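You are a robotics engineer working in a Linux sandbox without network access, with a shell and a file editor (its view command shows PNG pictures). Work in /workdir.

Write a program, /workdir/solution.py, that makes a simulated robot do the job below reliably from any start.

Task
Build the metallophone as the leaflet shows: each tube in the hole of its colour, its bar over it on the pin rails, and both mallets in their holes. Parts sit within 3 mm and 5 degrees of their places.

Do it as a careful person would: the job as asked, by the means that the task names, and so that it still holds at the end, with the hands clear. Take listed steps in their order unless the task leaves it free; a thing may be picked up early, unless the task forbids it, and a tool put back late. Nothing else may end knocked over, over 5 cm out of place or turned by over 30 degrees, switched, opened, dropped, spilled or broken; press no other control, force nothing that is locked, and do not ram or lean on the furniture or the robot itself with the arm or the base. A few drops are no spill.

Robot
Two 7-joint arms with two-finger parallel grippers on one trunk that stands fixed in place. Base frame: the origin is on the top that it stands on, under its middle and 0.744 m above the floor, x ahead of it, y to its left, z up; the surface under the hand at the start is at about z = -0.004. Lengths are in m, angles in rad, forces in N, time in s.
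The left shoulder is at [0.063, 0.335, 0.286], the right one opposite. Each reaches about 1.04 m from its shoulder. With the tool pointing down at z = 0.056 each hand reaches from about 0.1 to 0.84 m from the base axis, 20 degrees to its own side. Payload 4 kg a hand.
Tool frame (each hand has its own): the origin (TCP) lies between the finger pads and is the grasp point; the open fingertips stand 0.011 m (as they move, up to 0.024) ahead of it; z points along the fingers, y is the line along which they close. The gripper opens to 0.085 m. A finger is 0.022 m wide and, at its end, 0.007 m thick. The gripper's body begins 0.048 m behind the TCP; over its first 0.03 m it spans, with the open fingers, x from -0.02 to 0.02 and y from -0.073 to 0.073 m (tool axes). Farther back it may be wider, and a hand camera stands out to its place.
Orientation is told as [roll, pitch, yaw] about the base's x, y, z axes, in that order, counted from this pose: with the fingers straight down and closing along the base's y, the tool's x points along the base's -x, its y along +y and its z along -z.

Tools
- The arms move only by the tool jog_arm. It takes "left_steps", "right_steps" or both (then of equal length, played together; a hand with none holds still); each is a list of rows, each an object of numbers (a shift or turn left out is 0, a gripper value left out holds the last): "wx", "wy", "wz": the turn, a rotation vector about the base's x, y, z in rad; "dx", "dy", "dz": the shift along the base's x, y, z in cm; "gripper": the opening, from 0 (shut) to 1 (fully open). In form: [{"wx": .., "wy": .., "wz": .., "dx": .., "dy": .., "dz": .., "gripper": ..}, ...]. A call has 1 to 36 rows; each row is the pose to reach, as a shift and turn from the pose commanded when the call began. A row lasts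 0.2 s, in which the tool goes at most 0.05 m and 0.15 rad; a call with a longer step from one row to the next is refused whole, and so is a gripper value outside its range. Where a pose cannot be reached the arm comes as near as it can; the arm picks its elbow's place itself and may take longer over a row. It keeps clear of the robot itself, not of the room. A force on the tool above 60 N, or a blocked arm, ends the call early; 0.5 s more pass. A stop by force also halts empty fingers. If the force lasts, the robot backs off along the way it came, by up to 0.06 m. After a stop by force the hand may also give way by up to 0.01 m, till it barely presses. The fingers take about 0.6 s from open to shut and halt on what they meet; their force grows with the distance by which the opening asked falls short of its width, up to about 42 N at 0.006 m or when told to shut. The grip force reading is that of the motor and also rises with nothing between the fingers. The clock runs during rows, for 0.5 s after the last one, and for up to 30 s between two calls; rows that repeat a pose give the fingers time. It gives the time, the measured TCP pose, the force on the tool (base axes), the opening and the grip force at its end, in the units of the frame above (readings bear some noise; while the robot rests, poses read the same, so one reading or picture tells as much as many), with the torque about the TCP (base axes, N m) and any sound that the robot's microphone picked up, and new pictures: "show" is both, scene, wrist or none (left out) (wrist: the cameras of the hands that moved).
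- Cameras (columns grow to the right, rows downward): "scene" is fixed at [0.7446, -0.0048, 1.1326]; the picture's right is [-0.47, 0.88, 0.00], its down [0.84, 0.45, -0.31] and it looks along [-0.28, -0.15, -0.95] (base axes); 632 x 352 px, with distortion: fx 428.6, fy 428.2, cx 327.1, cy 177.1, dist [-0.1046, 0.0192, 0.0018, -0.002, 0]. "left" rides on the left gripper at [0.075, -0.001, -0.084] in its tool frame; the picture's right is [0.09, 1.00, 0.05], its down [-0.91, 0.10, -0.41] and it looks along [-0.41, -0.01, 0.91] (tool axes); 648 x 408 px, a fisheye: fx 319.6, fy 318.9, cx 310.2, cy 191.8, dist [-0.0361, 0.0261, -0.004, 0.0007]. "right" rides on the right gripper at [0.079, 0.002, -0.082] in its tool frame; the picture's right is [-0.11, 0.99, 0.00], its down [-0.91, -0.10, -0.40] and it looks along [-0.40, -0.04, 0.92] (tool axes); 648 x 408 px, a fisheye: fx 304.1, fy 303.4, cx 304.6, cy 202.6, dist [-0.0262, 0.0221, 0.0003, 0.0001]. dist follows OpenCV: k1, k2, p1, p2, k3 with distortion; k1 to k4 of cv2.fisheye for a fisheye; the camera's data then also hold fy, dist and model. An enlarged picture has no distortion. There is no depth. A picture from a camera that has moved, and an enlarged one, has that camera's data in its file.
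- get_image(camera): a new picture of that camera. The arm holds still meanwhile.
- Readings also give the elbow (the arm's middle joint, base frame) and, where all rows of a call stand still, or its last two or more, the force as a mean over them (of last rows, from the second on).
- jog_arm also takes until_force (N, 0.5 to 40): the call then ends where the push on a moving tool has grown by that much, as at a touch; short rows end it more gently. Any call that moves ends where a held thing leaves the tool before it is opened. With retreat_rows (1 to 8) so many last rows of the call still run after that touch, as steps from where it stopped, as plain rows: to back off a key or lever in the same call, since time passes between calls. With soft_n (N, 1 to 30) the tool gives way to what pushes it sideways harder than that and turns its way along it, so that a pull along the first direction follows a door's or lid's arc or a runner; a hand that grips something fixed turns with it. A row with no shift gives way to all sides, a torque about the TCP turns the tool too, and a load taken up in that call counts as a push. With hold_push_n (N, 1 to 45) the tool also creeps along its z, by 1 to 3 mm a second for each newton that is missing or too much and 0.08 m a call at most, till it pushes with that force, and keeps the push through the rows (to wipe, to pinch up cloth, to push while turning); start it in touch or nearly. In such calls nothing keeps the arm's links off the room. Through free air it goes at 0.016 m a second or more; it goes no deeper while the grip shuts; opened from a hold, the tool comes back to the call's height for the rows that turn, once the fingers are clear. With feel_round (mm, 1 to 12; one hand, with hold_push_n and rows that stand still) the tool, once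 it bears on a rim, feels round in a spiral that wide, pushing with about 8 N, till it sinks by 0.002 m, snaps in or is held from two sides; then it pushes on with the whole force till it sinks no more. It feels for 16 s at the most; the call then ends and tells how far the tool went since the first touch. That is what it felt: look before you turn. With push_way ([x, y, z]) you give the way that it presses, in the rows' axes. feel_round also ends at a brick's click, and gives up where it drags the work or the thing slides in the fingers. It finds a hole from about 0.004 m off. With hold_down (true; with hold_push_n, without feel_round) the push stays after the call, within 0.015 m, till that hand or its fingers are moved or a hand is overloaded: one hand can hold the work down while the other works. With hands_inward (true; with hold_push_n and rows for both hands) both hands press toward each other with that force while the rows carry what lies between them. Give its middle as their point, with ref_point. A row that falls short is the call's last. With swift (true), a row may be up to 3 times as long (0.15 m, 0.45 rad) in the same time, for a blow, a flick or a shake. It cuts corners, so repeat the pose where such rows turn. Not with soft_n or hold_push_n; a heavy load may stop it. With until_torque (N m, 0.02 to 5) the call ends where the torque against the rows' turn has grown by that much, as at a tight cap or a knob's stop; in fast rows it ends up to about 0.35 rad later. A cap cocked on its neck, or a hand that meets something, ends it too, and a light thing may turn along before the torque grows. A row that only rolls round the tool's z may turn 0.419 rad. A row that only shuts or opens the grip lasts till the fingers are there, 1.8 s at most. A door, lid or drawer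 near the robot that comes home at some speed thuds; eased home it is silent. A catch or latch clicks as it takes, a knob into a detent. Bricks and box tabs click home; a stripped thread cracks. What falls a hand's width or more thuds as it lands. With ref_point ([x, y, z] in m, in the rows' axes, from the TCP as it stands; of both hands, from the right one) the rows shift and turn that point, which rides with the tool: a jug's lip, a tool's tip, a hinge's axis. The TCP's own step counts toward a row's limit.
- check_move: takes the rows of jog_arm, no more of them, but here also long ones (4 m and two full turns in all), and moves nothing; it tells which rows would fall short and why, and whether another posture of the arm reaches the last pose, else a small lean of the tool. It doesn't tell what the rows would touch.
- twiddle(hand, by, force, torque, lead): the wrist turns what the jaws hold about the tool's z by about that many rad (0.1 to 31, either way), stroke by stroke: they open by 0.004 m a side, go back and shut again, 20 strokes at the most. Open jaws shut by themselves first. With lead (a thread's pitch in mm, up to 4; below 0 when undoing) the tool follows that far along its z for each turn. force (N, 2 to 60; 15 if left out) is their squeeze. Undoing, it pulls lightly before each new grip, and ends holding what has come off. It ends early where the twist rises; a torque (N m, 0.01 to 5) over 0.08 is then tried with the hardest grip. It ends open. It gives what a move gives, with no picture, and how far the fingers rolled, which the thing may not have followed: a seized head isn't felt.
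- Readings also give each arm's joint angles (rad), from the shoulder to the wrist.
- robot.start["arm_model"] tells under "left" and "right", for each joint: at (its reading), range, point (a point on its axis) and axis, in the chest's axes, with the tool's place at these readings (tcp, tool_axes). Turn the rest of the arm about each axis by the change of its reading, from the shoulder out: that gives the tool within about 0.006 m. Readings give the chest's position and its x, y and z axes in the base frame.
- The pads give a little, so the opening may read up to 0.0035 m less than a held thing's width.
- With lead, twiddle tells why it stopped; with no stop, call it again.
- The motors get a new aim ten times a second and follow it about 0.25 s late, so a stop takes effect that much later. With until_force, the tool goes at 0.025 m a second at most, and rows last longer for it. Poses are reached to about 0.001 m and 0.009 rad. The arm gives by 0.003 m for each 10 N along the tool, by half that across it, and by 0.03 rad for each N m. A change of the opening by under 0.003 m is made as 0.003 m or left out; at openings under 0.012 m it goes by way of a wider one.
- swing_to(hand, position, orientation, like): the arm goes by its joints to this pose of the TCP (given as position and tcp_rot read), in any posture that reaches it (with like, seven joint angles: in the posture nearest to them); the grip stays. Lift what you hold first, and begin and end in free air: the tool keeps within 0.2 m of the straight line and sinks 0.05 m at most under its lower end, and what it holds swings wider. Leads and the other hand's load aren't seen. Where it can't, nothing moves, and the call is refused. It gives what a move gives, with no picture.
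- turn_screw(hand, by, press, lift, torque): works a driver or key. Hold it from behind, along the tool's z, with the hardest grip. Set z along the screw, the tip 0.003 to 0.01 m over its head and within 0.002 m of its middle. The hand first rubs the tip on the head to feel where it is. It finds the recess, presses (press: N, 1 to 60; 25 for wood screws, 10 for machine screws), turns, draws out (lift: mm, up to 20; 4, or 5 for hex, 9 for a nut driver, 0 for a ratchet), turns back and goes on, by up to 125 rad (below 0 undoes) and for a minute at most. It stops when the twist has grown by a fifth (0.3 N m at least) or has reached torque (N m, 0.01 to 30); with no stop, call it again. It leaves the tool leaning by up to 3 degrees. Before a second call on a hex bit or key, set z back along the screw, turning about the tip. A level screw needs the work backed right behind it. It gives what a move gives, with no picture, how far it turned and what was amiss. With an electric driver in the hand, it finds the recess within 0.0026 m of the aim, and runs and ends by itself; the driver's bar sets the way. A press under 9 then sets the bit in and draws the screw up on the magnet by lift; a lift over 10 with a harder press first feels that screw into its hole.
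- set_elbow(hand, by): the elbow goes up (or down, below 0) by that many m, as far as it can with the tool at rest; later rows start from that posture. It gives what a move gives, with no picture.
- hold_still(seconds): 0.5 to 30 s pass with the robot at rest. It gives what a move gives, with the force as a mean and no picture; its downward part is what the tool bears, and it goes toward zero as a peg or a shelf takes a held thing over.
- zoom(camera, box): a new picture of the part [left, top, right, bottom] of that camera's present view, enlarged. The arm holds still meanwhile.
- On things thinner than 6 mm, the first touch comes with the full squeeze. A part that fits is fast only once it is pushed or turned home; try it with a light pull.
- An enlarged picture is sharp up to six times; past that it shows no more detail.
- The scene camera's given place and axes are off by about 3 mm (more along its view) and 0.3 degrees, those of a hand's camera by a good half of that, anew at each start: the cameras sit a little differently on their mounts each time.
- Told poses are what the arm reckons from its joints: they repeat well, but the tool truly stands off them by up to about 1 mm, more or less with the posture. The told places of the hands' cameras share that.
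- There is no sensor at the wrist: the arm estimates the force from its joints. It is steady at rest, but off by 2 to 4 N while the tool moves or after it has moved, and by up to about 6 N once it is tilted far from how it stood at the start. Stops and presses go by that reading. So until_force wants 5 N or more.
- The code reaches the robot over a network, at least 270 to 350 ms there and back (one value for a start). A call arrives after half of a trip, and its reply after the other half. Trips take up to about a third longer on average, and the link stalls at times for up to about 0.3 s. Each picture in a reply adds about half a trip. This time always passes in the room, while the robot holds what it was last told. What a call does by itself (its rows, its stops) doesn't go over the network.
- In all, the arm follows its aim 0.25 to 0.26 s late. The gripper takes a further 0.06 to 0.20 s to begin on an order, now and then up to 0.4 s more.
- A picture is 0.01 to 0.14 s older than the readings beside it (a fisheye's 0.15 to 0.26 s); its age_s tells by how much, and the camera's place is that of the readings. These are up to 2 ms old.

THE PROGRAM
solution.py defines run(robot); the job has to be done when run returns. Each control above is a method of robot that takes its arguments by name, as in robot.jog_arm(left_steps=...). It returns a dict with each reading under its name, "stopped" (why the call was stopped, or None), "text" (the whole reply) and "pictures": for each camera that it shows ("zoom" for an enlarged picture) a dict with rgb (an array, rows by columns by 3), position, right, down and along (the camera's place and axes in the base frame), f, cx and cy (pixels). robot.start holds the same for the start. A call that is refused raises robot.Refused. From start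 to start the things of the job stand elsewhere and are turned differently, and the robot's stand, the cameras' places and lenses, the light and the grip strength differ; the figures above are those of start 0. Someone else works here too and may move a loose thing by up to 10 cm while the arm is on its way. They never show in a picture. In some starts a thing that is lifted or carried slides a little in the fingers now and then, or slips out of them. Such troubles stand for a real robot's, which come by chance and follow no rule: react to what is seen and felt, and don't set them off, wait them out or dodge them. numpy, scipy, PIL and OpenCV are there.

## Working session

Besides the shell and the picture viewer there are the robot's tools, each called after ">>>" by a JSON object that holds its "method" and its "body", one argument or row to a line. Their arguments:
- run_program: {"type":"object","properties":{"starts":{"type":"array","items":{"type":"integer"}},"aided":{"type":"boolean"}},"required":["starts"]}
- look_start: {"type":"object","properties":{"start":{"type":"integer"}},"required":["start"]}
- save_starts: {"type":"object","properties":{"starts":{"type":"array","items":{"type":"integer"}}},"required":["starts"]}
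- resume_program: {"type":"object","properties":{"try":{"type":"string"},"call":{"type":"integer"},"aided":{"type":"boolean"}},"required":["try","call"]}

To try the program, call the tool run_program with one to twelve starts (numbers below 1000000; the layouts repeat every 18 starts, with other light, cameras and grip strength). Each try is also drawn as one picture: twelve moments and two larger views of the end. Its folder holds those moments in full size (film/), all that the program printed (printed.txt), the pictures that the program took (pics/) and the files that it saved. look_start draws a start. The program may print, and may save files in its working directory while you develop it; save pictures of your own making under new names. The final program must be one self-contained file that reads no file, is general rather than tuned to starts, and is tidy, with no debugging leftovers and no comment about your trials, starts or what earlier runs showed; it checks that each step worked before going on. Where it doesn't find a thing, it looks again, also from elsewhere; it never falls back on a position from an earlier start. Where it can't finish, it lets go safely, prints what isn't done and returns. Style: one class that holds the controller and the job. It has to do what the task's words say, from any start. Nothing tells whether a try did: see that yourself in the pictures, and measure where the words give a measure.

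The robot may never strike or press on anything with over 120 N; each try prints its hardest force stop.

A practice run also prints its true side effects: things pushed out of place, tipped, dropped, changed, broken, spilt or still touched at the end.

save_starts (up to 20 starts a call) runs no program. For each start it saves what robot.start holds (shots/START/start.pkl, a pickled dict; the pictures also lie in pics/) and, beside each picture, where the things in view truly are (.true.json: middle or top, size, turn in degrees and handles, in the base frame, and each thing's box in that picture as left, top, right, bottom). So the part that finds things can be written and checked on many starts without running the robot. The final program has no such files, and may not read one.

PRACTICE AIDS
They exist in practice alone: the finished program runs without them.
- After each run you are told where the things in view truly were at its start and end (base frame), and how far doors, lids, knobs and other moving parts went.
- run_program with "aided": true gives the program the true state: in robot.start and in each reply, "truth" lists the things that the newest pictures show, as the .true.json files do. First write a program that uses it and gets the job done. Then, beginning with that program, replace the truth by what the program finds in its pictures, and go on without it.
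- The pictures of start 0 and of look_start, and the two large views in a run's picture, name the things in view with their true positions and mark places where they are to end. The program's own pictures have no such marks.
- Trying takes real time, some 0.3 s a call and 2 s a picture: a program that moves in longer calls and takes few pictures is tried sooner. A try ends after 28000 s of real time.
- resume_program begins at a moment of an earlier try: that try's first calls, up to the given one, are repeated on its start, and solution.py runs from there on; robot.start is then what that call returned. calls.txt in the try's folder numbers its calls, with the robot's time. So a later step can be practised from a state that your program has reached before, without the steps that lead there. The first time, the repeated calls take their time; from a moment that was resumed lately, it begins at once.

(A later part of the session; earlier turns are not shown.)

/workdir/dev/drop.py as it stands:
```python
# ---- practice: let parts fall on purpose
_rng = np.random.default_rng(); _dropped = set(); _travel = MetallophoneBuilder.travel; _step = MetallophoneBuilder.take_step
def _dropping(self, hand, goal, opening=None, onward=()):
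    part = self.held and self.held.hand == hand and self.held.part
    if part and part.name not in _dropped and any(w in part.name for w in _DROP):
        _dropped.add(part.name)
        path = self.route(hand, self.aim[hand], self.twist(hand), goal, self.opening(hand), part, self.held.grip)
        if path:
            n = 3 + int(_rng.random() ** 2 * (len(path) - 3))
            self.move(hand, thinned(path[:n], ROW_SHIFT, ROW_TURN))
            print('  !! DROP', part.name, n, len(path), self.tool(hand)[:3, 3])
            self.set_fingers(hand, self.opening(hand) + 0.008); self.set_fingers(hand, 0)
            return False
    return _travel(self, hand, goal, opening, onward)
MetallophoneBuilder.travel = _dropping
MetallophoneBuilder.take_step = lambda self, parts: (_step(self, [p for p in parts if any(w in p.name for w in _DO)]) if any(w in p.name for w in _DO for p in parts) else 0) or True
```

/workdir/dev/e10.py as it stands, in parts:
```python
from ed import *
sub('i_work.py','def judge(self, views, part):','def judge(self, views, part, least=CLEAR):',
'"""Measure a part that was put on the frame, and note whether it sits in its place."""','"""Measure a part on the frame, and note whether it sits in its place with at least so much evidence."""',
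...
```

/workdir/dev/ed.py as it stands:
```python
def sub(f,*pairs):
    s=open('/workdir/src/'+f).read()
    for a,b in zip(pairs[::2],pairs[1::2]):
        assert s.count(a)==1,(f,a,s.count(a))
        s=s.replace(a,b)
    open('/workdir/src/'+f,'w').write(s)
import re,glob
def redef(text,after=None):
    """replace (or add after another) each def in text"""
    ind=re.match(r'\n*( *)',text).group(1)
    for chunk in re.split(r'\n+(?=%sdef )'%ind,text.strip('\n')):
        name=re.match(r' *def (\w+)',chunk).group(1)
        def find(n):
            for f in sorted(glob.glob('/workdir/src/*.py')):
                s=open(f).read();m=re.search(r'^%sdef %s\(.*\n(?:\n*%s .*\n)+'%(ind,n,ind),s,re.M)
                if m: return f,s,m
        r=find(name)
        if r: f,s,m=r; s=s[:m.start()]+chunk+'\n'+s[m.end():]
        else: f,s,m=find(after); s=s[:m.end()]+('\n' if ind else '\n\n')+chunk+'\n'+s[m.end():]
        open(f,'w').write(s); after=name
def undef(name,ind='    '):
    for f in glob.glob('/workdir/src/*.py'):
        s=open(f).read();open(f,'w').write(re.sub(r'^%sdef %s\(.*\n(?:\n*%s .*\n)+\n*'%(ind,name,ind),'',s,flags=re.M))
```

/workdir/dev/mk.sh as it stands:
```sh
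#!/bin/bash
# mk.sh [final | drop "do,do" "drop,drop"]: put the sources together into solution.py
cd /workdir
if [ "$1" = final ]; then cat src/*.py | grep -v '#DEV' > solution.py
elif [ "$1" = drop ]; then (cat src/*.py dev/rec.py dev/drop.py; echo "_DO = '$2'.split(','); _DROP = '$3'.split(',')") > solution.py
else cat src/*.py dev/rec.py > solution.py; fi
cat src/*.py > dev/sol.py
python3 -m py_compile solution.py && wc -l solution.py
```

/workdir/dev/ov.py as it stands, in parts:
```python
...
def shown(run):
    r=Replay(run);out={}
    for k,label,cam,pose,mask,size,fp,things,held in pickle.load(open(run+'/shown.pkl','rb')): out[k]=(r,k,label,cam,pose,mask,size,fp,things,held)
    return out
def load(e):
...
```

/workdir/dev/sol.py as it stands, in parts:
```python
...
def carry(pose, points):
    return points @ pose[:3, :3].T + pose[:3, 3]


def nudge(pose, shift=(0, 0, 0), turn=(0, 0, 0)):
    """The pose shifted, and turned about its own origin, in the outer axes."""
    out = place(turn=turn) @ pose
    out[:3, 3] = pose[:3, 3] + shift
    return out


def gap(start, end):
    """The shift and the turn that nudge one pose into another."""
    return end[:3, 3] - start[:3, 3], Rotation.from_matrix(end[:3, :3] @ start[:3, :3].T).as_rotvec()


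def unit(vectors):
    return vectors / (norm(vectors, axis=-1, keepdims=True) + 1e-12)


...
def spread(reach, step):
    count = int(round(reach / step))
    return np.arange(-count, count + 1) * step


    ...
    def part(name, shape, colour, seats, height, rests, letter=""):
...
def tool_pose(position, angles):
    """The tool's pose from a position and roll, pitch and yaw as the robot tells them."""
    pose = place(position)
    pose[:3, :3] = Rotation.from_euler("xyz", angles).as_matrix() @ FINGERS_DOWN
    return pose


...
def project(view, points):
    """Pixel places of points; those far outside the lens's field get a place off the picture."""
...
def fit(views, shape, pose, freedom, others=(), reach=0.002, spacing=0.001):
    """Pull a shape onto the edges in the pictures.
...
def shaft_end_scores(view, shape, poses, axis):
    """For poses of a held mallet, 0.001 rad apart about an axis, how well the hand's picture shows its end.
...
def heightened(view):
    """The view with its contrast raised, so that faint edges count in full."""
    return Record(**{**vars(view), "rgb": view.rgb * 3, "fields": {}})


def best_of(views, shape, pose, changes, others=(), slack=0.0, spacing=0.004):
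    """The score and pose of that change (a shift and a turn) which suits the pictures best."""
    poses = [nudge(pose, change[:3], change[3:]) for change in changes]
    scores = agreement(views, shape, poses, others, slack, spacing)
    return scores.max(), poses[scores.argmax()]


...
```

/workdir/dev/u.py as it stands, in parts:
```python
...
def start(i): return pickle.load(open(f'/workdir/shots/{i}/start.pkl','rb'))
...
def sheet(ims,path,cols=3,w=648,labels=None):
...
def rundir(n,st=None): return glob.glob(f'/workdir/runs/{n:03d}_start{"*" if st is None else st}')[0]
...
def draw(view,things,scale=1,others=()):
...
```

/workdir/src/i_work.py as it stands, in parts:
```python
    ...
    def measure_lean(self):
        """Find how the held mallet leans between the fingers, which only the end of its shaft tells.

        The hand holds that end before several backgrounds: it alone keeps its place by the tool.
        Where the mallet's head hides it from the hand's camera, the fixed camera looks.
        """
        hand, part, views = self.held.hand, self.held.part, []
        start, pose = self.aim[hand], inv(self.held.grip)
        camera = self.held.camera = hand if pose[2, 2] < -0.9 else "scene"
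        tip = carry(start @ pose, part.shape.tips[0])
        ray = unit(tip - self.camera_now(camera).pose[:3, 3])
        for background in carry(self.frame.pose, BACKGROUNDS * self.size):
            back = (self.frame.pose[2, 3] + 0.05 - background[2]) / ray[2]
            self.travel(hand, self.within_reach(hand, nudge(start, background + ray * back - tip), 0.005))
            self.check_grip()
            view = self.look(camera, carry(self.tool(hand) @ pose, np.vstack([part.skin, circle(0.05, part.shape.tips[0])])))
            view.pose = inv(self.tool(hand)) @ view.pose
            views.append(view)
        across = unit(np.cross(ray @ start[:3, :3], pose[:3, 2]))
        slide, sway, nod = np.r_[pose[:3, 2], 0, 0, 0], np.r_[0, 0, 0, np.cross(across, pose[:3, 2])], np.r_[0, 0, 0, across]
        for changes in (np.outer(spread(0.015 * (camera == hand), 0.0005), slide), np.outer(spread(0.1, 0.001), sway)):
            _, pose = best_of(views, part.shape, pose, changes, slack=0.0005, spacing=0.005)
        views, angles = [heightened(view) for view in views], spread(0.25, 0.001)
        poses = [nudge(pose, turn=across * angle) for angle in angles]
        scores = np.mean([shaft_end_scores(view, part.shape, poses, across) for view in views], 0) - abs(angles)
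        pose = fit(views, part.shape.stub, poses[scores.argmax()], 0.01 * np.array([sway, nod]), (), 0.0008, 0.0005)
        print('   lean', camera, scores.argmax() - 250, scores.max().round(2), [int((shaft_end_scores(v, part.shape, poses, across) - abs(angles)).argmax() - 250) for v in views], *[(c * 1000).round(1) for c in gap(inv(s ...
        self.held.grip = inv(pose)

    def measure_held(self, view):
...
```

```bash
cd /workdir; cat > dev/dr.sh <<'E'
#!/bin/bash
for d in /workdir/runs/$(printf %03d $1)_*; do echo "== ${d##*_}"; grep -vE '^   (miss|sink|entered|frame|held|closed|maybe|judge|!! follow|found \[)|^(left|right|scene) \[|mishap at|^calib|^frame|^leaflet|thud|slipped out|^ *$' $d/printed.txt | sed 's/array//g' | cut -c1-${2:-110} | head -${3:-70}; done
E
chmod +x dev/dr.sh; dev/dr.sh 21
```

```text
== start60
second rail right 106.5 68 (0, 0.015, -1.0)
   pick 0.86 [0.1, 0.5, 0.2] [0, 0, 0]
first rail right 198.9 115 (0, 0.015, -0.98)
   pick 0.78 [-0.1, 0.0, -0.4] [0, 0, -1]
red bar right 237.8 142 (0, 0.027, -1.0)
   pick 0.69 [-0.2, -0.5, -0.1] [0, 0, 0]
  !! DROP red bar 42 48 [ 0.5242 -0.1704  0.1862]
   found red bar 0.76 (([ 0.5287, -0.1541,  0.1077]), ([0.0033, 0.0188, 0.9998]))
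   examine 0.77 [-0.1, -0.3, 0.1] [47, 35, -1]
red bar right 387.8 216 (0, 0.027, -1.0)
   pick 0.82 [-0.0, -0.0, -0.3] [-6, -8, 0]
yellow bar right 417.7 237 (0, 0.027, -1.0)
   pick 0.74 [0.2, -0.8, -0.3] [0, 0, 2]
  !! DROP yellow bar 3 30 [ 0.7198 -0.3379  0.0871]
   found yellow bar 0.82 (([ 0.7178, -0.3371,  0.0045]), ([ 0.0031, -0.0135,  0.9999]))
   examine 0.73 [-0.1, -0.3, 1.5] [18, -49, -1]
yellow bar right 547.4 309 (0, 0.027, -1.0)
   pick 0.73 [0.8, -0.3, -1.6] [-2, 8, 0]
  !! stopped 314 stopped in row 3 (right hand): the held thing left the tool; the commanded pose is now the me
   found yellow bar 0.83 (([ 0.7179, -0.3373,  0.0045]), ([ 0.003 , -0.022 ,  0.9998]))
   examine 0.74 [0.3, -0.4, 0.0] [18, -53, -1]
yellow bar right 671.0 377 (0, 0.027, -1.0)
   pick 0.74 [0.1, -0.0, -0.2] [-2, 9, 0]
teal bar right 699.5 397 (0, 0.027, -1.0)
   pick 0.68 [-0.1, -1.3, -0.4] [0, 0, 3]
  !! DROP teal bar 3 41 [0.3031 0.1801 0.0846]
   found teal bar 0.77 (([0.3022, 0.1807, 0.0055]), ([ 0.0058, -0.0165,  0.9998]))
   examine 0.83 [0.4, 0.3, -0.8] [-24, 37, -3]
teal bar right 835.6 469 (0, 0.027, -1.0)
   pick 0.68 [-0.4, -1.0, -1.3] [5, -6, -1]
blue bar right 885.0 497 (0, 0.027, -1.0)
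   pick 0.83 [0.2, -0.5, -0.1] [0, 0, 3]
  !! DROP blue bar 27 46 [ 0.5889 -0.1611  0.1857]
   found blue bar 0.3 None
blue bar: it is nowhere to be seen
   found blue bar 0.3 None
blue bar: it is nowhere to be seen
   found blue bar 0.3 None
blue bar: it is nowhere to be seen
   found blue bar 0.3 None
blue bar: it is nowhere to be seen
   found blue bar 0.3 None
blue bar: it is nowhere to be seen
pink bar right 1381.2 771 (0, 0.027, -1.0)
   pick 0.76 [-0.1, -0.6, -0.6] [0, 0, -10]
  !! DROP pink bar 17 47 [ 0.6137 -0.2509  0.1593]
   found blue bar 0.3 None
   found pink bar 0.56 (([ 0.6364, -0.3051,  0.001 ]), ([-0.0992,  0.4328,  0.896 ]))
   examine 0.73 [0.2, -0.8, -1.7] [223, 58, 22]
pink bar right 1557.0 844 (0, 0.027, -1.0)
   pick 0.91 [-0.0, -0.1, -0.7] [21, 5, 2]
The metallophone is built.
real 1829 cpu 710 calls 893
== start64
second rail right 109.8 68 (0, 0.015, -1.0)
   pick 0.78 [-0.3, 0.9, 0.4] [0, 0, -1]
first rail right 177.7 90 (0, 0.015, -0.98)
   pick 0.77 [-0.3, 0.8, 0.2] [0, 0, 0]
red bar right 227.4 120 (0, 0.027, -1.0)
   pick 0.79 [-0.3, 0.6, 0.2] [0, 0, -1]
  !! DROP red bar 6 51 [0.3029 0.2618 0.154 ]
   found red bar 0.6 (([0.3033, 0.2618, 0.0119]), ([ 0.0003, -0.0536,  0.9986]))
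   examine 0.75 [0.2, -0.7, 1.7] [-86, 55, 0]
red bar right 366.4 190 (0, 0.027, -1.0)
   pick 0.77 [0.2, 0.4, -0.5] [8, -6, 0]
yellow bar right 412.2 216 (0, 0.027, -1.0)
   pick 0.90 [0.1, 0.1, 0.5] [0, 0, -2]
  !! DROP yellow bar 10 46 [0.1791 0.1328 0.197 ]
   found yellow bar 0.66 (([0.1784, 0.1325, 0.0148]), ([ 0.0115, -0.1992,  0.9799]))
   examine 0.84 [0.6, -0.6, -1.4] [214, -153, 0]
yellow bar right 551.0 288 (0, 0.027, -1.0)
   pick 0.91 [-0.1, 0.1, -0.3] [-6, 3, 0]
teal bar right 596.9 311 (0, 0.027, -1.0)
   pick 0.70 [-0.3, 0.2, 0.4] [0, 0, -1]
  !! DROP teal bar 5 39 [0.2531 0.2185 0.1359]
   found teal bar 0.74 (([0.2533, 0.2198, 0.0132]), ([ 0.0047, -0.0689,  0.9976]))
   examine 0.83 [0.4, -0.6, -0.2] [20, -17, 1]
teal bar right 733.9 382 (0, 0.027, -1.0)
   pick 0.70 [-0.3, 0.1, 0.2] [4, -10, 0]
blue bar right 776.8 404 (0, 0.027, -0.98)
   pick 0.92 [-0.4, 0.5, 0.2] [0, 0, 0]
  !! DROP blue bar 29 48 [ 0.5912 -0.1218  0.1982]
   found blue bar 0.78 (([ 0.6392, -0.0322,  0.0011]), ([-0.0062,  0.0588,  0.9983]))
   examine 0.83 [-0.3, 0.0, 1.8] [10, 12, 2]
blue bar left 915.0 475 (0, 0.027, -1.0)
   pick 0.91 [0.3, 0.9, -2.4] [-1, -13, 1]
pink bar right 954.8 496 (0, 0.027, -0.91)
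   pick 0.91 [-0.8, 0.5, 0.2] [-1, 0, 4]
  !! DROP pink bar 18 55 [ 0.7548 -0.1451  0.1983]
   found pink bar 0.3 None
pink bar: it is nowhere to be seen
   found pink bar 0.3 None
pink bar: it is nowhere to be seen
   found pink bar 0.3 None
pink bar: it is nowhere to be seen
   found pink bar 0.3 None
pink bar: it is nowhere to be seen
   found pink bar 0.3 None
pink bar: it is nowhere to be seen
The metallophone is built.
real 1648 cpu 590 calls 804
```

```bash
cd /workdir/dev; sed -i 's/n = 3 + int(_rng.random() \*\* 2 \* (len(path) - 3))/n = min(6 + int(_rng.random() * 6), len(path))/' drop.py; ./mk.sh drop "rail,mallet" "rail,mallet"
```

```text
1896 solution.py
```

>>> {"method": "run_program", "body": {
  "starts": [61,66]
}}

```text
start 61: the program ran to its end; ended at 2702 s after 1184 calls; force stops 0; side effects: none; picture: runs/022_start61/film.png
truly, at the start (base frame, m): red resonator tube middle [0.602, -0.373, 0.044], turned 148.0 degrees; red tone bar middle [0.248, 0.107, 0.015], turned -131.0 degrees; orange resonator tube middle [0.665, -0.322, 0.039], turned 140.0 degrees; orange tone bar middle [0.366, 0.225, 0.015], turned -128.0 degrees; yellow resonator tube middle [0.238, 0.0, 0.035], turned 135.0 degrees; yellow tone bar middle [0.793, -0.405, 0.015], turned -110.0 degrees; green resonator tube middle [0.202, -0.16, 0.033], turned 168.0 degrees; green tone bar middle [0.795, -0.347, 0.015], turned 75.0 degrees; teal resonator tube middle [0.161, -0.104, 0.03], turned 160.0 degrees; teal tone bar middle [0.29, 0.143, 0.015], turned 49.0 degrees; blue resonator tube middle [0.183, 0.073, 0.026], turned 166.0 degrees; blue tone bar middle [0.807, -0.291, 0.015], turned -98.0 degrees; purple resonator tube middle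 [0.714, -0.496, 0.023], turned 123.0 degrees; purple tone bar middle [0.782, -0.459, 0.015], turned 67.0 degrees; pink resonator tube middle [0.68, -0.454, 0.022], turned -170.0 degrees; pink tone bar middle [0.324, 0.186, 0.015], turned -131.0 degrees
truly, at the end (base frame, m): red resonator tube middle [0.602, -0.373, 0.044], turned 148.0 degrees; red tone bar middle [0.248, 0.107, 0.015], turned -131.0 degrees; orange resonator tube middle [0.665, -0.322, 0.039], turned 140.0 degrees; orange tone bar middle [0.366, 0.225, 0.015], turned -128.0 degrees; yellow resonator tube middle [0.238, 0.0, 0.035], turned 135.0 degrees; yellow tone bar middle [0.793, -0.405, 0.015], turned -110.0 degrees; green resonator tube middle [0.202, -0.16, 0.033], turned 168.0 degrees; green tone bar middle [0.795, -0.347, 0.015], turned 75.0 degrees; teal resonator tube middle [0.161, -0.104, 0.03], turned 160.0 degrees; teal tone bar middle [0.29, 0.143, 0.015], turned 49.0 degrees; blue resonator tube middle [0.183, 0.073, 0.026], turned 166.0 degrees; blue tone bar middle [0.807, -0.291, 0.015], turned -98.0 degrees; purple resonator tube middle [0.714, -0.496, 0.023], turned 123.0 degrees; purple tone bar middle [0.782, -0.459, 0.015], turned 67.0 degrees; pink resonator tube middle [0.68, -0.454, 0.022], turned -170.0 degrees; pink tone bar middle [0.324, 0.186, 0.015], turned -131.0 degrees

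start 66: the program ran to its end; ended at 2404 s after 1306 calls; force stops 0; side effects: wg mallet1 on the floor; picture: runs/022_start66/film.png
truly, at the start (base frame, m): red resonator tube middle [0.096, 0.008, 0.034], turned 151.0 degrees; red tone bar middle [0.211, 0.054, 0.009], turned -126.0 degrees; orange resonator tube middle [0.174, -0.117, 0.03], turned 124.0 degrees; orange tone bar middle [0.719, -0.329, 0.009], turned 60.0 degrees; yellow resonator tube middle [0.113, -0.123, 0.026], turned 162.0 degrees; yellow tone bar middle [0.294, 0.199, 0.009], turned -131.0 degrees; green resonator tube middle [0.224, -0.173, 0.024], turned 142.0 degrees; green tone bar middle [0.747, -0.283, 0.009], turned 67.0 degrees; teal resonator tube middle [0.467, -0.367, 0.021], turned 128.0 degrees; teal tone bar middle [0.776, -0.238, 0.009], turned 63.0 degrees; blue resonator tube middle [0.496, -0.435, 0.018], turned 150.0 degrees; blue tone bar middle [0.687, -0.384, 0.009], turned -112.0 degrees; purple resonator tube middle [0.593, -0.37, 0.015], turned 89.0 degrees; purple tone bar middle [0.238, 0.102, 0.009], turned 52.0 degrees; pink resonator tube middle [0.58, -0.475, 0.014], turned 107.0 degrees; pink tone bar middle [0.265, 0.154, 0.009], turned 50.0 degrees
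truly, at the end (base frame, m): red resonator tube middle [0.096, 0.008, 0.034], turned 151.0 degrees; red tone bar middle [0.211, 0.054, 0.009], turned -126.0 degrees; orange resonator tube middle [0.174, -0.117, 0.03], turned 124.0 degrees; orange tone bar middle [0.719, -0.329, 0.009], turned 60.0 degrees; yellow resonator tube middle [0.113, -0.123, 0.026], turned 162.0 degrees; yellow tone bar middle [0.294, 0.199, 0.009], turned -131.0 degrees; green resonator tube middle [0.224, -0.173, 0.024], turned 142.0 degrees; green tone bar middle [0.747, -0.283, 0.009], turned 67.0 degrees; teal resonator tube middle [0.467, -0.367, 0.021], turned 128.0 degrees; teal tone bar middle [0.776, -0.238, 0.009], turned 63.0 degrees; blue resonator tube middle [0.496, -0.435, 0.018], turned 150.0 degrees; blue tone bar middle [0.687, -0.384, 0.009], turned -112.0 degrees; purple resonator tube middle [0.593, -0.37, 0.015], turned 89.0 degrees; purple tone bar middle [0.238, 0.102, 0.009], turned 52.0 degrees; pink resonator tube middle [0.58, -0.475, 0.014], turned 107.0 degrees; pink tone bar middle [0.265, 0.154, 0.009], turned 50.0 degrees
```

```bash
cd /workdir; dev/dr.sh 22 120 60 | grep -v "nowhere"
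```

```text
== start61
second rail right 108.2 67 (0, 0.017, -1.0)
   pick 0.79 [0.1, 1.4, 0.2] [0, 0, 0]
  !! DROP second rail 10 26 [ 0.6313 -0.0747  0.1982]
   found second rail 0.64 (([ 0.6309, -0.0761,  0.0079]), ([-0.0004,  0.0064,  1.    ]))
   examine 0.78 [0.7, 0.1, 0.6] [10, -13, -1]
second rail right 277.6 138 (0, 0.017, -1.0)
   pick 0.75 [-0.1, 0.9, 0.9] [1, 1, 0]
first rail right 312.1 162 (0, 0.017, -0.94)
   pick 0.70 [0.4, 0.8, -0.1] [0, 0, 4]
  !! DROP first rail 10 15 [ 0.535  -0.0754  0.1658]
   found first rail 0.52 (([ 0.5511, -0.0595,  0.0076]), ([0.0008, 0.9999, 0.0122]))
   examine 0.64 [0.0, -0.1, 1.8] [-26, 22, -1]
first rail None 457.7 234 None
first rail: neither hand can take it
   found first rail 0.55 (([ 0.5507, -0.0599,  0.007 ]), ([0.0005, 0.9996, 0.0278]))
   examine 0.64 [0.7, 0.3, 1.5] [-17, 13, -2]
first rail None 609.4 296 None
first rail: neither hand can take it
   found first rail 0.52 (([ 0.551 , -0.0596,  0.0076]), ([0.0008, 1.    , 0.0092]))
   examine 0.64 [0.1, 0.0, 0.9] [2, -5, -1]
first rail None 764.7 360 None
first rail: neither hand can take it
   found first rail 0.53 (([ 0.5511, -0.0595,  0.0076]), ([0.0006, 1.    , 0.0098]))
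   examine 0.64 [0.2, -0.1, 0.6] [10, -12, 0]
first rail None 915.1 422 None
first rail: neither hand can take it
   found first rail 0.53 (([ 0.5511, -0.0596,  0.0077]), ([0.0009, 1.    , 0.0058]))
   examine 0.63 [0.1, 0.1, 1.2] [-8, 4, -1]
first rail None 1068.5 485 None
first rail: neither hand can take it
second mallet right 1142.2 512 (0, 0.026, -1.0)
   pick 0.77 [0.8, 0.3, 0.1] [-1, 9, 1]
  !! DROP second mallet 9 46 [ 0.3393 -0.2911  0.404 ]
   found first rail 0.53 (([ 0.5512, -0.0596,  0.0076]), ([0.0006, 0.9996, 0.0281]))
   found second mallet 0.54 (([ 0.5023, -0.3198,  0.0131]), ([-0.3065,  0.9509,  0.0443]))
   examine 0.51 [-0.5, 0.6, -1.0] [81, -76, 8]
second mallet None 1278.7 583 None
second mallet: neither hand can take it
   found second mallet 0.54 (([ 0.5016, -0.3188,  0.0119]), ([-0.3196,  0.9459,  0.0567]))
   examine 0.50 [0.2, -0.3, 0.2] [113, -92, 10]
second mallet None 1423.7 644 None
second mallet: neither hand can take it
   found second mallet 0.57 (([ 0.5018, -0.3189,  0.0127]), ([0.2737, 0.9607, 0.0465]))
   examine 0.47 [-0.1, -0.1, 0.5] [-27, 27, -1]
second mallet None 1569.7 705 None
second mallet: neither hand can take it
   found second mallet 0.55 (([ 0.5018, -0.319 ,  0.0117]), ([-0.278 ,  0.9594,  0.0476]))
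   examine 0.49 [0.2, -0.3, 0.5] [37, -31, 5]
second mallet None 1717.5 767 None
second mallet: neither hand can take it
   found second mallet 0.55 (([ 0.5016, -0.3189,  0.013 ]), ([0.4296, 0.9017, 0.0496]))
   examine 0.53 [-0.0, -0.2, -0.8] [141, -127, 10]
second mallet None 1862.3 828 None
second mallet: neither hand can take it
first mallet right 1862.3 828 (0, 0.026, -1.0)
   pick 0.79 [-1.2, 1.1, -0.0] [33, -21, 8]
  !! DROP first mallet 8 30 [ 0.3048 -0.227   0.3738]
   found first mallet 0.62 (([ 0.0927, -0.2231,  0.0106]), ([0.1285, 0.9913, 0.0269]))
   found second mallet 0.52 (([ 0.5023, -0.3192,  0.0119]), ([0.352 , 0.9351, 0.0417]))
   examine 0.47 [1.6, -1.0, 1.5] [-59, 15, 8]
== start66
first rail right 105.0 68 (0, 0.015, -1.0)
   pick 0.82 [-0.8, -0.1, -0.1] [0, 0, 1]
  !! DROP first rail 7 28 [ 0.5811 -0.0071  0.1628]
   found first rail 0.64 (([ 0.5831, -0.0064,  0.0009]), ([ 0.0015, -0.0359,  0.9994]))
   examine 0.88 [-0.9, -0.8, 0.8] [-24, 15, 1]
first rail right 275.2 140 (0, 0.015, -1.0)
   pick 0.83 [-0.2, 0.3, 0.4] [-7, 10, 0]
second rail right 311.6 164 (0, 0.015, -0.94)
   pick 0.70 [0.1, 0.4, -0.0] [0, 0, -7]
  !! DROP second rail 11 13 [ 0.5173 -0.1114  0.1513]
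   found second rail 0.71 (([ 0.5149, -0.1152,  0.097 ]), ([ 0.0027, -0.0029,  1.    ]))
   examine 0.86 [-0.5, -0.5, 1.8] [-12, 5, 0]
second rail right 456.5 236 (0, 0.015, -1.0)
   pick 0.85 [-0.4, 0.1, 0.0] [-1, 4, 1]
first mallet left 504.8 268 (0, 0.023, -1.0)
   pick 0.71 [0.8, 0.1, 0.0] [3, 0, 14]
  !! DROP first mallet 7 31 [ 0.306  -0.2311  0.364 ]
   found first mallet 0.68 (([ 0.3056, -0.232 ,  0.1822]), ([-0.0058, -0.0031,  1.    ]))
   examine 0.77 [-0.2, -0.4, 0.5] [1, -3, -47]
first mallet right 648.9 344 (0, 0.023, -1.0)
   pick 0.76 [-0.1, -0.0, -0.2] [3, -1, 1]
   lean right 242 0.63 [242, 239, 237, 249] [ 0.  -0.   1.5] [   0.4 -239.9    0.5] [ 0.02 -1.   -0.  ]
first mallet: it does not sit in its place
   found first mallet 0.55 (([ 0.2052, -0.0331,  0.0036]), ([-0.1315,  0.99  ,  0.0508]))
   examine 0.54 [0.3, -0.0, 1.0] [108, -184, -2]
first mallet right 848.9 457 (0, 0.007, -0.7)
   pick 0.73 [0.3, 0.0, 1.6] [-1, -3, 0]
   lean scene -51 0.2 [59, 90, 111, 228] [0. 0. 0.] [10.  52.3  8.9] [-0.1  -0.99 -0.09]
first mallet: it does not show clearly in the fingers
   lean scene -55 0.21 [63, 93, 204, 241] [0. 0. 0.] [-5.2 53.1 -3.1] [ 0.11 -0.99  0.07]
first mallet: it does not show clearly in the fingers
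   lean scene 53 0.42 [127, 60, 149, 59] [0. 0. 0.] [ 11.5 -50.4   8.4] [ 0.11 -0.99  0.07]
first mallet: it does not show clearly in the fingers
   lean scene -72 0.26 [64, 93, 120, 245] [0. 0. 0.] [-18.   70.  -12.3] [ 0.12 -0.99  0.07]
first mallet: it does not show clearly in the fingers
   lean scene 53 0.24 [-249, 87, 146, -6] [0. 0. 0.] [ 22.5 -48.5  15.7] [ 0.11 -0.99  0.08]
first mallet: it does not show clearly in the fingers
   lean scene 23 0.3 [5, 25, 232, 245] [0. 0. 0.] [ -9.7 -25.1  -8.4] [ 0.13 -0.99  0.06]
first mallet: it does not show clearly in the fingers
   examine 0.48 [3.3, -2.7, 0.1] [-85, 63, 24]
first mallet right 1060.3 600 (0, 0.023, -0.7)
   pick 0.53 [-1.7, 0.0, 0.5] [-7, -1, 0]
   lean scene 176 0.33 [126, 92, 187, -153] [0. 0. 0.] [-127.8  -20.1  116.9] [-0.75  0.05  0.66]
first mallet: it does not show clearly in the fingers
   lean scene 59 0.26 [60, 86, 147, 231] [0. 0. 0.] [-35.9 -17.8  34.9] [-0.72 -0.21  0.66]
first mallet: it does not show clearly in the fingers
   lean scene 70 0.21 [70, 190, 81, -163] [0. 0. 0.] [-52.7  -5.1  44.4] [-0.72 -0.21  0.66]
first mallet: it does not show clearly in the fingers
   lean scene 81 0.29 [-58, 110, -114, -224] [0. 0. 0.] [ 60.7  11.3 -55.4] [ 0.61  0.43 -0.66]
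first mallet: it does not show clearly in the fingers
   lean scene 27 0.41 [29, 23, 40, 10] [0. 0. 0.] [ 71.3  22.2 -67.6] [-0.1   0.98 -0.19]
first mallet: it does not show clearly in the fingers
   lean scene 218 0.21 [-106, 220, 218, -157] [0. 0. 0.] [-43.2 227.4  -7.2] [-0.41  0.89  0.22]
first mallet: it does not show clearly in the fingers
   examine 0.56 [0.4, -0.6, -0.4] [356, -245, 110]
first mallet right 1267.2 735 (0, 0.023, -0.83)
   pick 0.53 [-1.1, -1.0, 0.2] [-4, -6, 0]
   lean scene 121 0.3 [134, -196, -105, 242] [0. 0. 0.] [-25.4 111.7  35.4] [-0.13  0.97  0.18]
first mallet: it does not show clearly in the fingers
   lean scene 209 0.19 [-150, 224, 206, -153] [0. 0. 0.] [  79.6  126.1 -164.3] [ 0.24  0.85 -0.48]
```

```bash
cd /workdir; python3 -c "
import cv2,numpy as np
cv2.imwrite('v/s.png',np.vstack([cv2.imread('runs/022_start%d/film.png'%s)[600:] for s in (61,66)]))"
```

```text
(no output)
```

View /workdir/v/s.png

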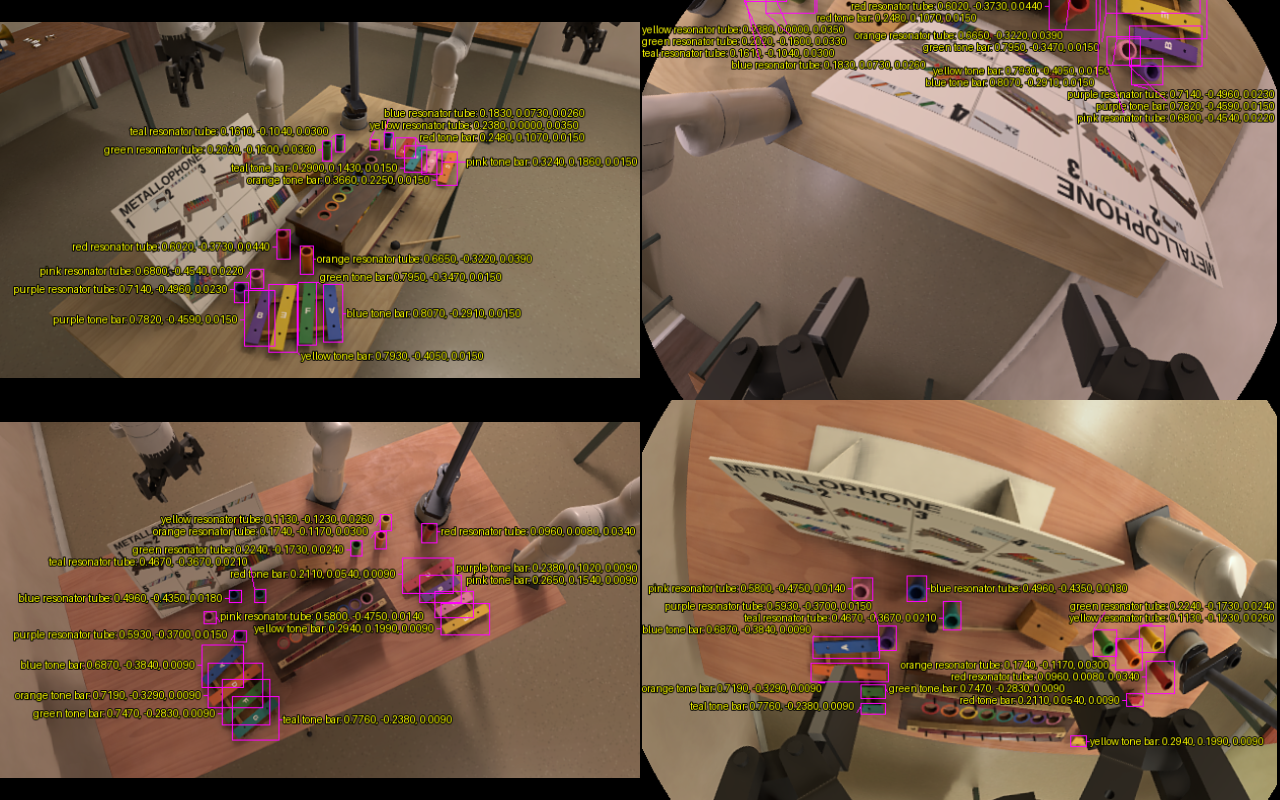

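```bash
cd /workdir; grep -n -A32 "first mallet right 648.9" runs/022_start66/printed.txt | cut -c1-130; dev/dr.sh 22 100 200 | grep -v "nowhere\|lean\|show clearly" | awk '/== start66/{f=1} f' | tail -22
```

```text
127:first mallet right 648.9 344 (0, 0.023, -1.0)
128-   pick 0.76 [-0.1, -0.0, -0.2] [3, -1, 1]
129-   closed -1.50 [0.1, 0.6, 0.2] [-4, 2, 3]
130-   lean right 242 0.63 [242, 239, 237, 249] [ 0.  -0.   1.5] [   0.4 -239.9    0.5] [ 0.02 -1.   -0.  ]
131-   held 0.78 [-0.0, -0.0, 0.1] [0, 0, 0]
132-   frame 0.86 [-0.3, -1.1, 0.7] [-1, 0, 0]
133-   miss [[0.5, 0.1, -0.3]]
134-   held 0.81 [0.5, 0.0, -2.0] [0, 0, 0]
135-   frame 0.87 [0.3, 0.0, 0.0] [0, 0, 0]
136-   sink 7.0 lag -0.1 force -1.4
137-   sink 11.0 lag 1.6 force 3.8
138-   held 0.83 [0.0, 0.0, -0.1] [0, 0, 0]
139-   entered [[0.9, 0.8, -5.0]]
140-   sink 11.0 lag 1.6 force 3.9
141-   sink 11.0 wiggle lag 0.4 force 1.5
142-   sink 23.9 lag 6.0 force 12.4
143-   sink 23.9 wiggle lag 2.7 force 4.4
144-   sink 23.9 wiggle lag -0.2 force 0.5
145-   sink 36.7 lag -0.4 force -0.7
146-   sink 49.6 lag -0.5 force -1.5
147-   sink 62.4 lag -0.7 force -0.4
148-   sink 75.3 lag -0.4 force -2.9
149-   sink 88.2 lag -0.2 force -0.4
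150-   frame 0.85 [-0.4, 0.7, -1.6] [-1, 1, 1]
151-   judge first mallet off 1.8 0.07 z 1.3 tilt 0.006
152-   frame 0.84 [-0.0, -0.2, 0.9] [1, 0, -1]
153-   judge first mallet off 1.3 0.00 z 0.2 tilt 0.005
154-   judge first mallet off 34.1 0.15 z -4.1 tilt 0.068
155-first mallet: it does not sit in its place
156-  !! mishap at 396
157-   !! follow 0.75 [0.5, 0.6, -0.1] [0, 0, 0]
158-   maybe 0.20 [0.18, 0.24] 0 [-0.042 -0.026  0.182] 0.99
159-   maybe 0.00 [0.0, 0.26] 0 [ 0.014 -0.031  0.188] 0.99
second mallet: what was taken for it is something else
   found second mallet 0.36 (([-0.0321, -0.0127,  0.1731]), ([0.0047, 0.0872, 0.9962]))
   examine 0.00 [4.6, -14.3, -5.0] [43, -170, -214]
second mallet: what was taken for it is something else
   found second mallet 0.36 (([0.0386, 0.0073, 0.0077]), ([-0.0023,  0.9992,  0.0408]))
   examine 0.22 [-180.2, -8.7, 2.5] [-79, 227, 3029]
second mallet: what was taken for it is something else
   examine 0.40 [0.2, 0.4, -1.1] [4, 16, -3]
first mallet: what was taken for it is something else
   found first mallet 0.3 None
   found second mallet 0.3 None
   found first mallet 0.36 (([0.0385, 0.0065, 0.0075]), ([-0.055 ,  0.9977,  0.0404]))
   found second mallet 0.31 (([0.0504, 0.0068, 0.0275]), ([0.0037, 0.9983, 0.0586]))
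   examine 0.17 [-184.2, -4.6, 13.5] [-29, -518, 2989]
first mallet: what was taken for it is something else
   found first mallet 0.31 (([-0.1588, -0.0032,  0.0064]), ([0.1728, 0.9835, 0.0532]))
   examine 0.22 [1.2, 4.1, 3.4] [345, -5, 126]
first mallet: what was taken for it is something else
   examine 0.28 [-182.0, -13.8, -2.2] [108, 121, 3070]
second mallet: what was taken for it is something else
The metallophone is built.
real 3711 cpu 1923 calls 1307
```

```bash
cd /workdir/dev; python3 ov.py 22 66 | tr ')' '\n' | awk -F'[(,]' '$3>340 && $3<397' | tr '\n' ' '; python3 ov.py 22 66 355,358,361,364,368,376 3 430
```

```text
, (343, 'e' , (346, 'p' , (355, 'l' , (358, 'l' , (361, 'l' , (364, 'l' , (367, 'h' , (369, 'h' , (372, 'h' , (385, 's' , (395, 'i' 
```

View /workdir/v/s.png

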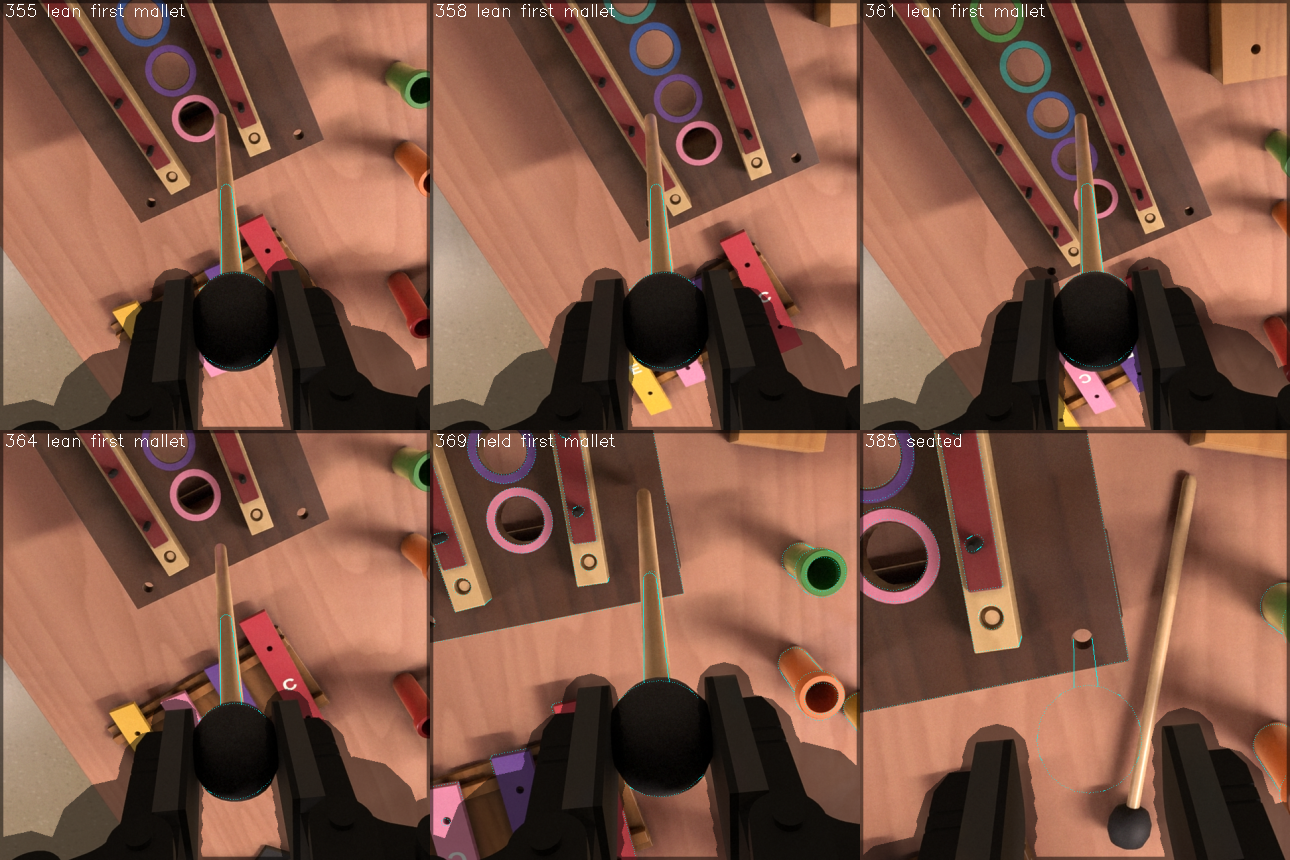

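```bash
cd /workdir/dev; python3 - <<'E'
from ed import *
sub('i_work.py','unit(np.cross(ray @ start[:3, :3], pose[:3, 2]))','unit(np.cross(pose[:3, 2], ray @ start[:3, :3]))')
redef('''
def lean_in(views, shape, pose, slide):
    """The pose of a held mallet by the tool, from views whose poses are told by the tool too. It may have slid so far."""
    along = pose[:3, 2]
    across = unit(np.cross(along, carry(pose, shape.tips[0]) - views[0].pose[:3, 3]))
    sway, nod = np.r_[0, 0, 0, np.cross(across, along)], np.r_[0, 0, 0, across]
    for changes in (np.outer(spread(slide, 0.0005), np.r_[along, 0, 0, 0]), np.outer(spread(0.1, 0.001), sway)):
        _, pose = best_of(views, shape, pose, changes, slack=0.0005, spacing=0.005)
    views, angles = [heightened(view) for view in views], spread(0.25, 0.001)
    poses = [nudge(pose, turn=across * angle) for angle in angles]
    scores = np.mean([shaft_end_scores(view, shape, poses, across) for view in views], 0) - abs(angles)
    print('   lean', views[0].camera, scores.argmax() - 250, scores.max().round(2), scores[abs(angles - angles[scores.argmax()]) > 0.03].max().round(2), [int((shaft_end_scores(v, shape, poses, across) - abs(angles)).argmax() - 250) for v in views])#DEV
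    return fit(views, shape.stub, poses[scores.argmax()], 0.01 * np.array([sway, nod]), (), 0.0008, 0.0005)
''','explore')
s=open('../src/i_work.py').read()
a=s.index('        across = unit(np.cross(pose[:3, 2], ray');e=s.index('        self.held.grip = inv(pose)\n',a)
s=s[:a]+'''        pose = lean_in(views, part.shape, pose, 0.015 * (camera == hand))
        self.note('leaned', 0, gap(inv(self.held.grip), pose)); part.pose = pose; [self.show(v, 'lean') for v in views]#DEV
'''+s[e:]
open('../src/i_work.py','w').write(s)
E
./mk.sh; cat > t56.py <<'E'
from ov import *
ims=[];labs=[]
for n,st,most in eval(sys.argv[1]):
    S=shown(rundir(n,st));ks=sorted(S);r=S[ks[0]][0];c=0
    for i,k in enumerate(ks):
        if S[k][2]=='lean' and S[ks[i-1]][2]=='pick' and c<most:
            c+=1;name=S[k][-1];kp=ks[i-1];P=S[kp][8][name][0];hand=S[kp][3];e=r.log[kp+2][2];pose=inv(tool_pose(e[hand+'_position'],e[hand+'_tcp_rot']))@P
            L=[load(S[j]) for j in ks[i:i+4]];V=[l[1] for l in L];sh=L[0][0].P[name].shape
            new=lean_in(V,sh,pose,.015*(V[0].camera!='scene'));print(n,st,k,[(x*1000).round(1) for x in gap(pose,new)])
            for v in V:
                u=project(v,carry(new,sh.tips[0]));im=draw(v,[(sh,new)]);ims.append(cv2.getRectSubPix(im,(90,90),tuple(map(float,u))));labs.append(k)
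sheet(ims,'../v/s.png',8,160,labs)
E
python3 t56.py "[(18,48,2),(22,66,4),(22,61,2)]"
```

```text
1886 solution.py
   lean right 13 1.51 0.29 [13, 12, 11, 16]
18 48 521 [array([ 0. ,  0. , -0.5]), array([-8.3, 11.3,  0. ])]
   lean right 1 1.77 0.22 [0, 2, 0, 2]
18 48 560 [array([0., 0., 0.]), array([-3.3, -0.4, -0. ])]
   lean right 0 1.55 0.23 [-2, 0, 0, 2]
22 66 355 [array([ 0., -0.,  1.]), array([-1.2,  1. ,  0. ])]
   lean scene -2 1.56 0.3 [-4, -4, 0, -2]
22 66 467 [array([0., 0., 0.]), array([ 4.8, -5.5,  4.3])]
   lean scene 1 1.61 0.23 [1, 0, 1, 1]
22 66 612 [array([0., 0., 0.]), array([ -3.2, -11.2,   2.8])]
   lean scene 5 1.62 0.25 [4, 5, 5, 6]
22 66 750 [array([0., 0., 0.]), array([-8.6, -4.3, 11.2])]
```

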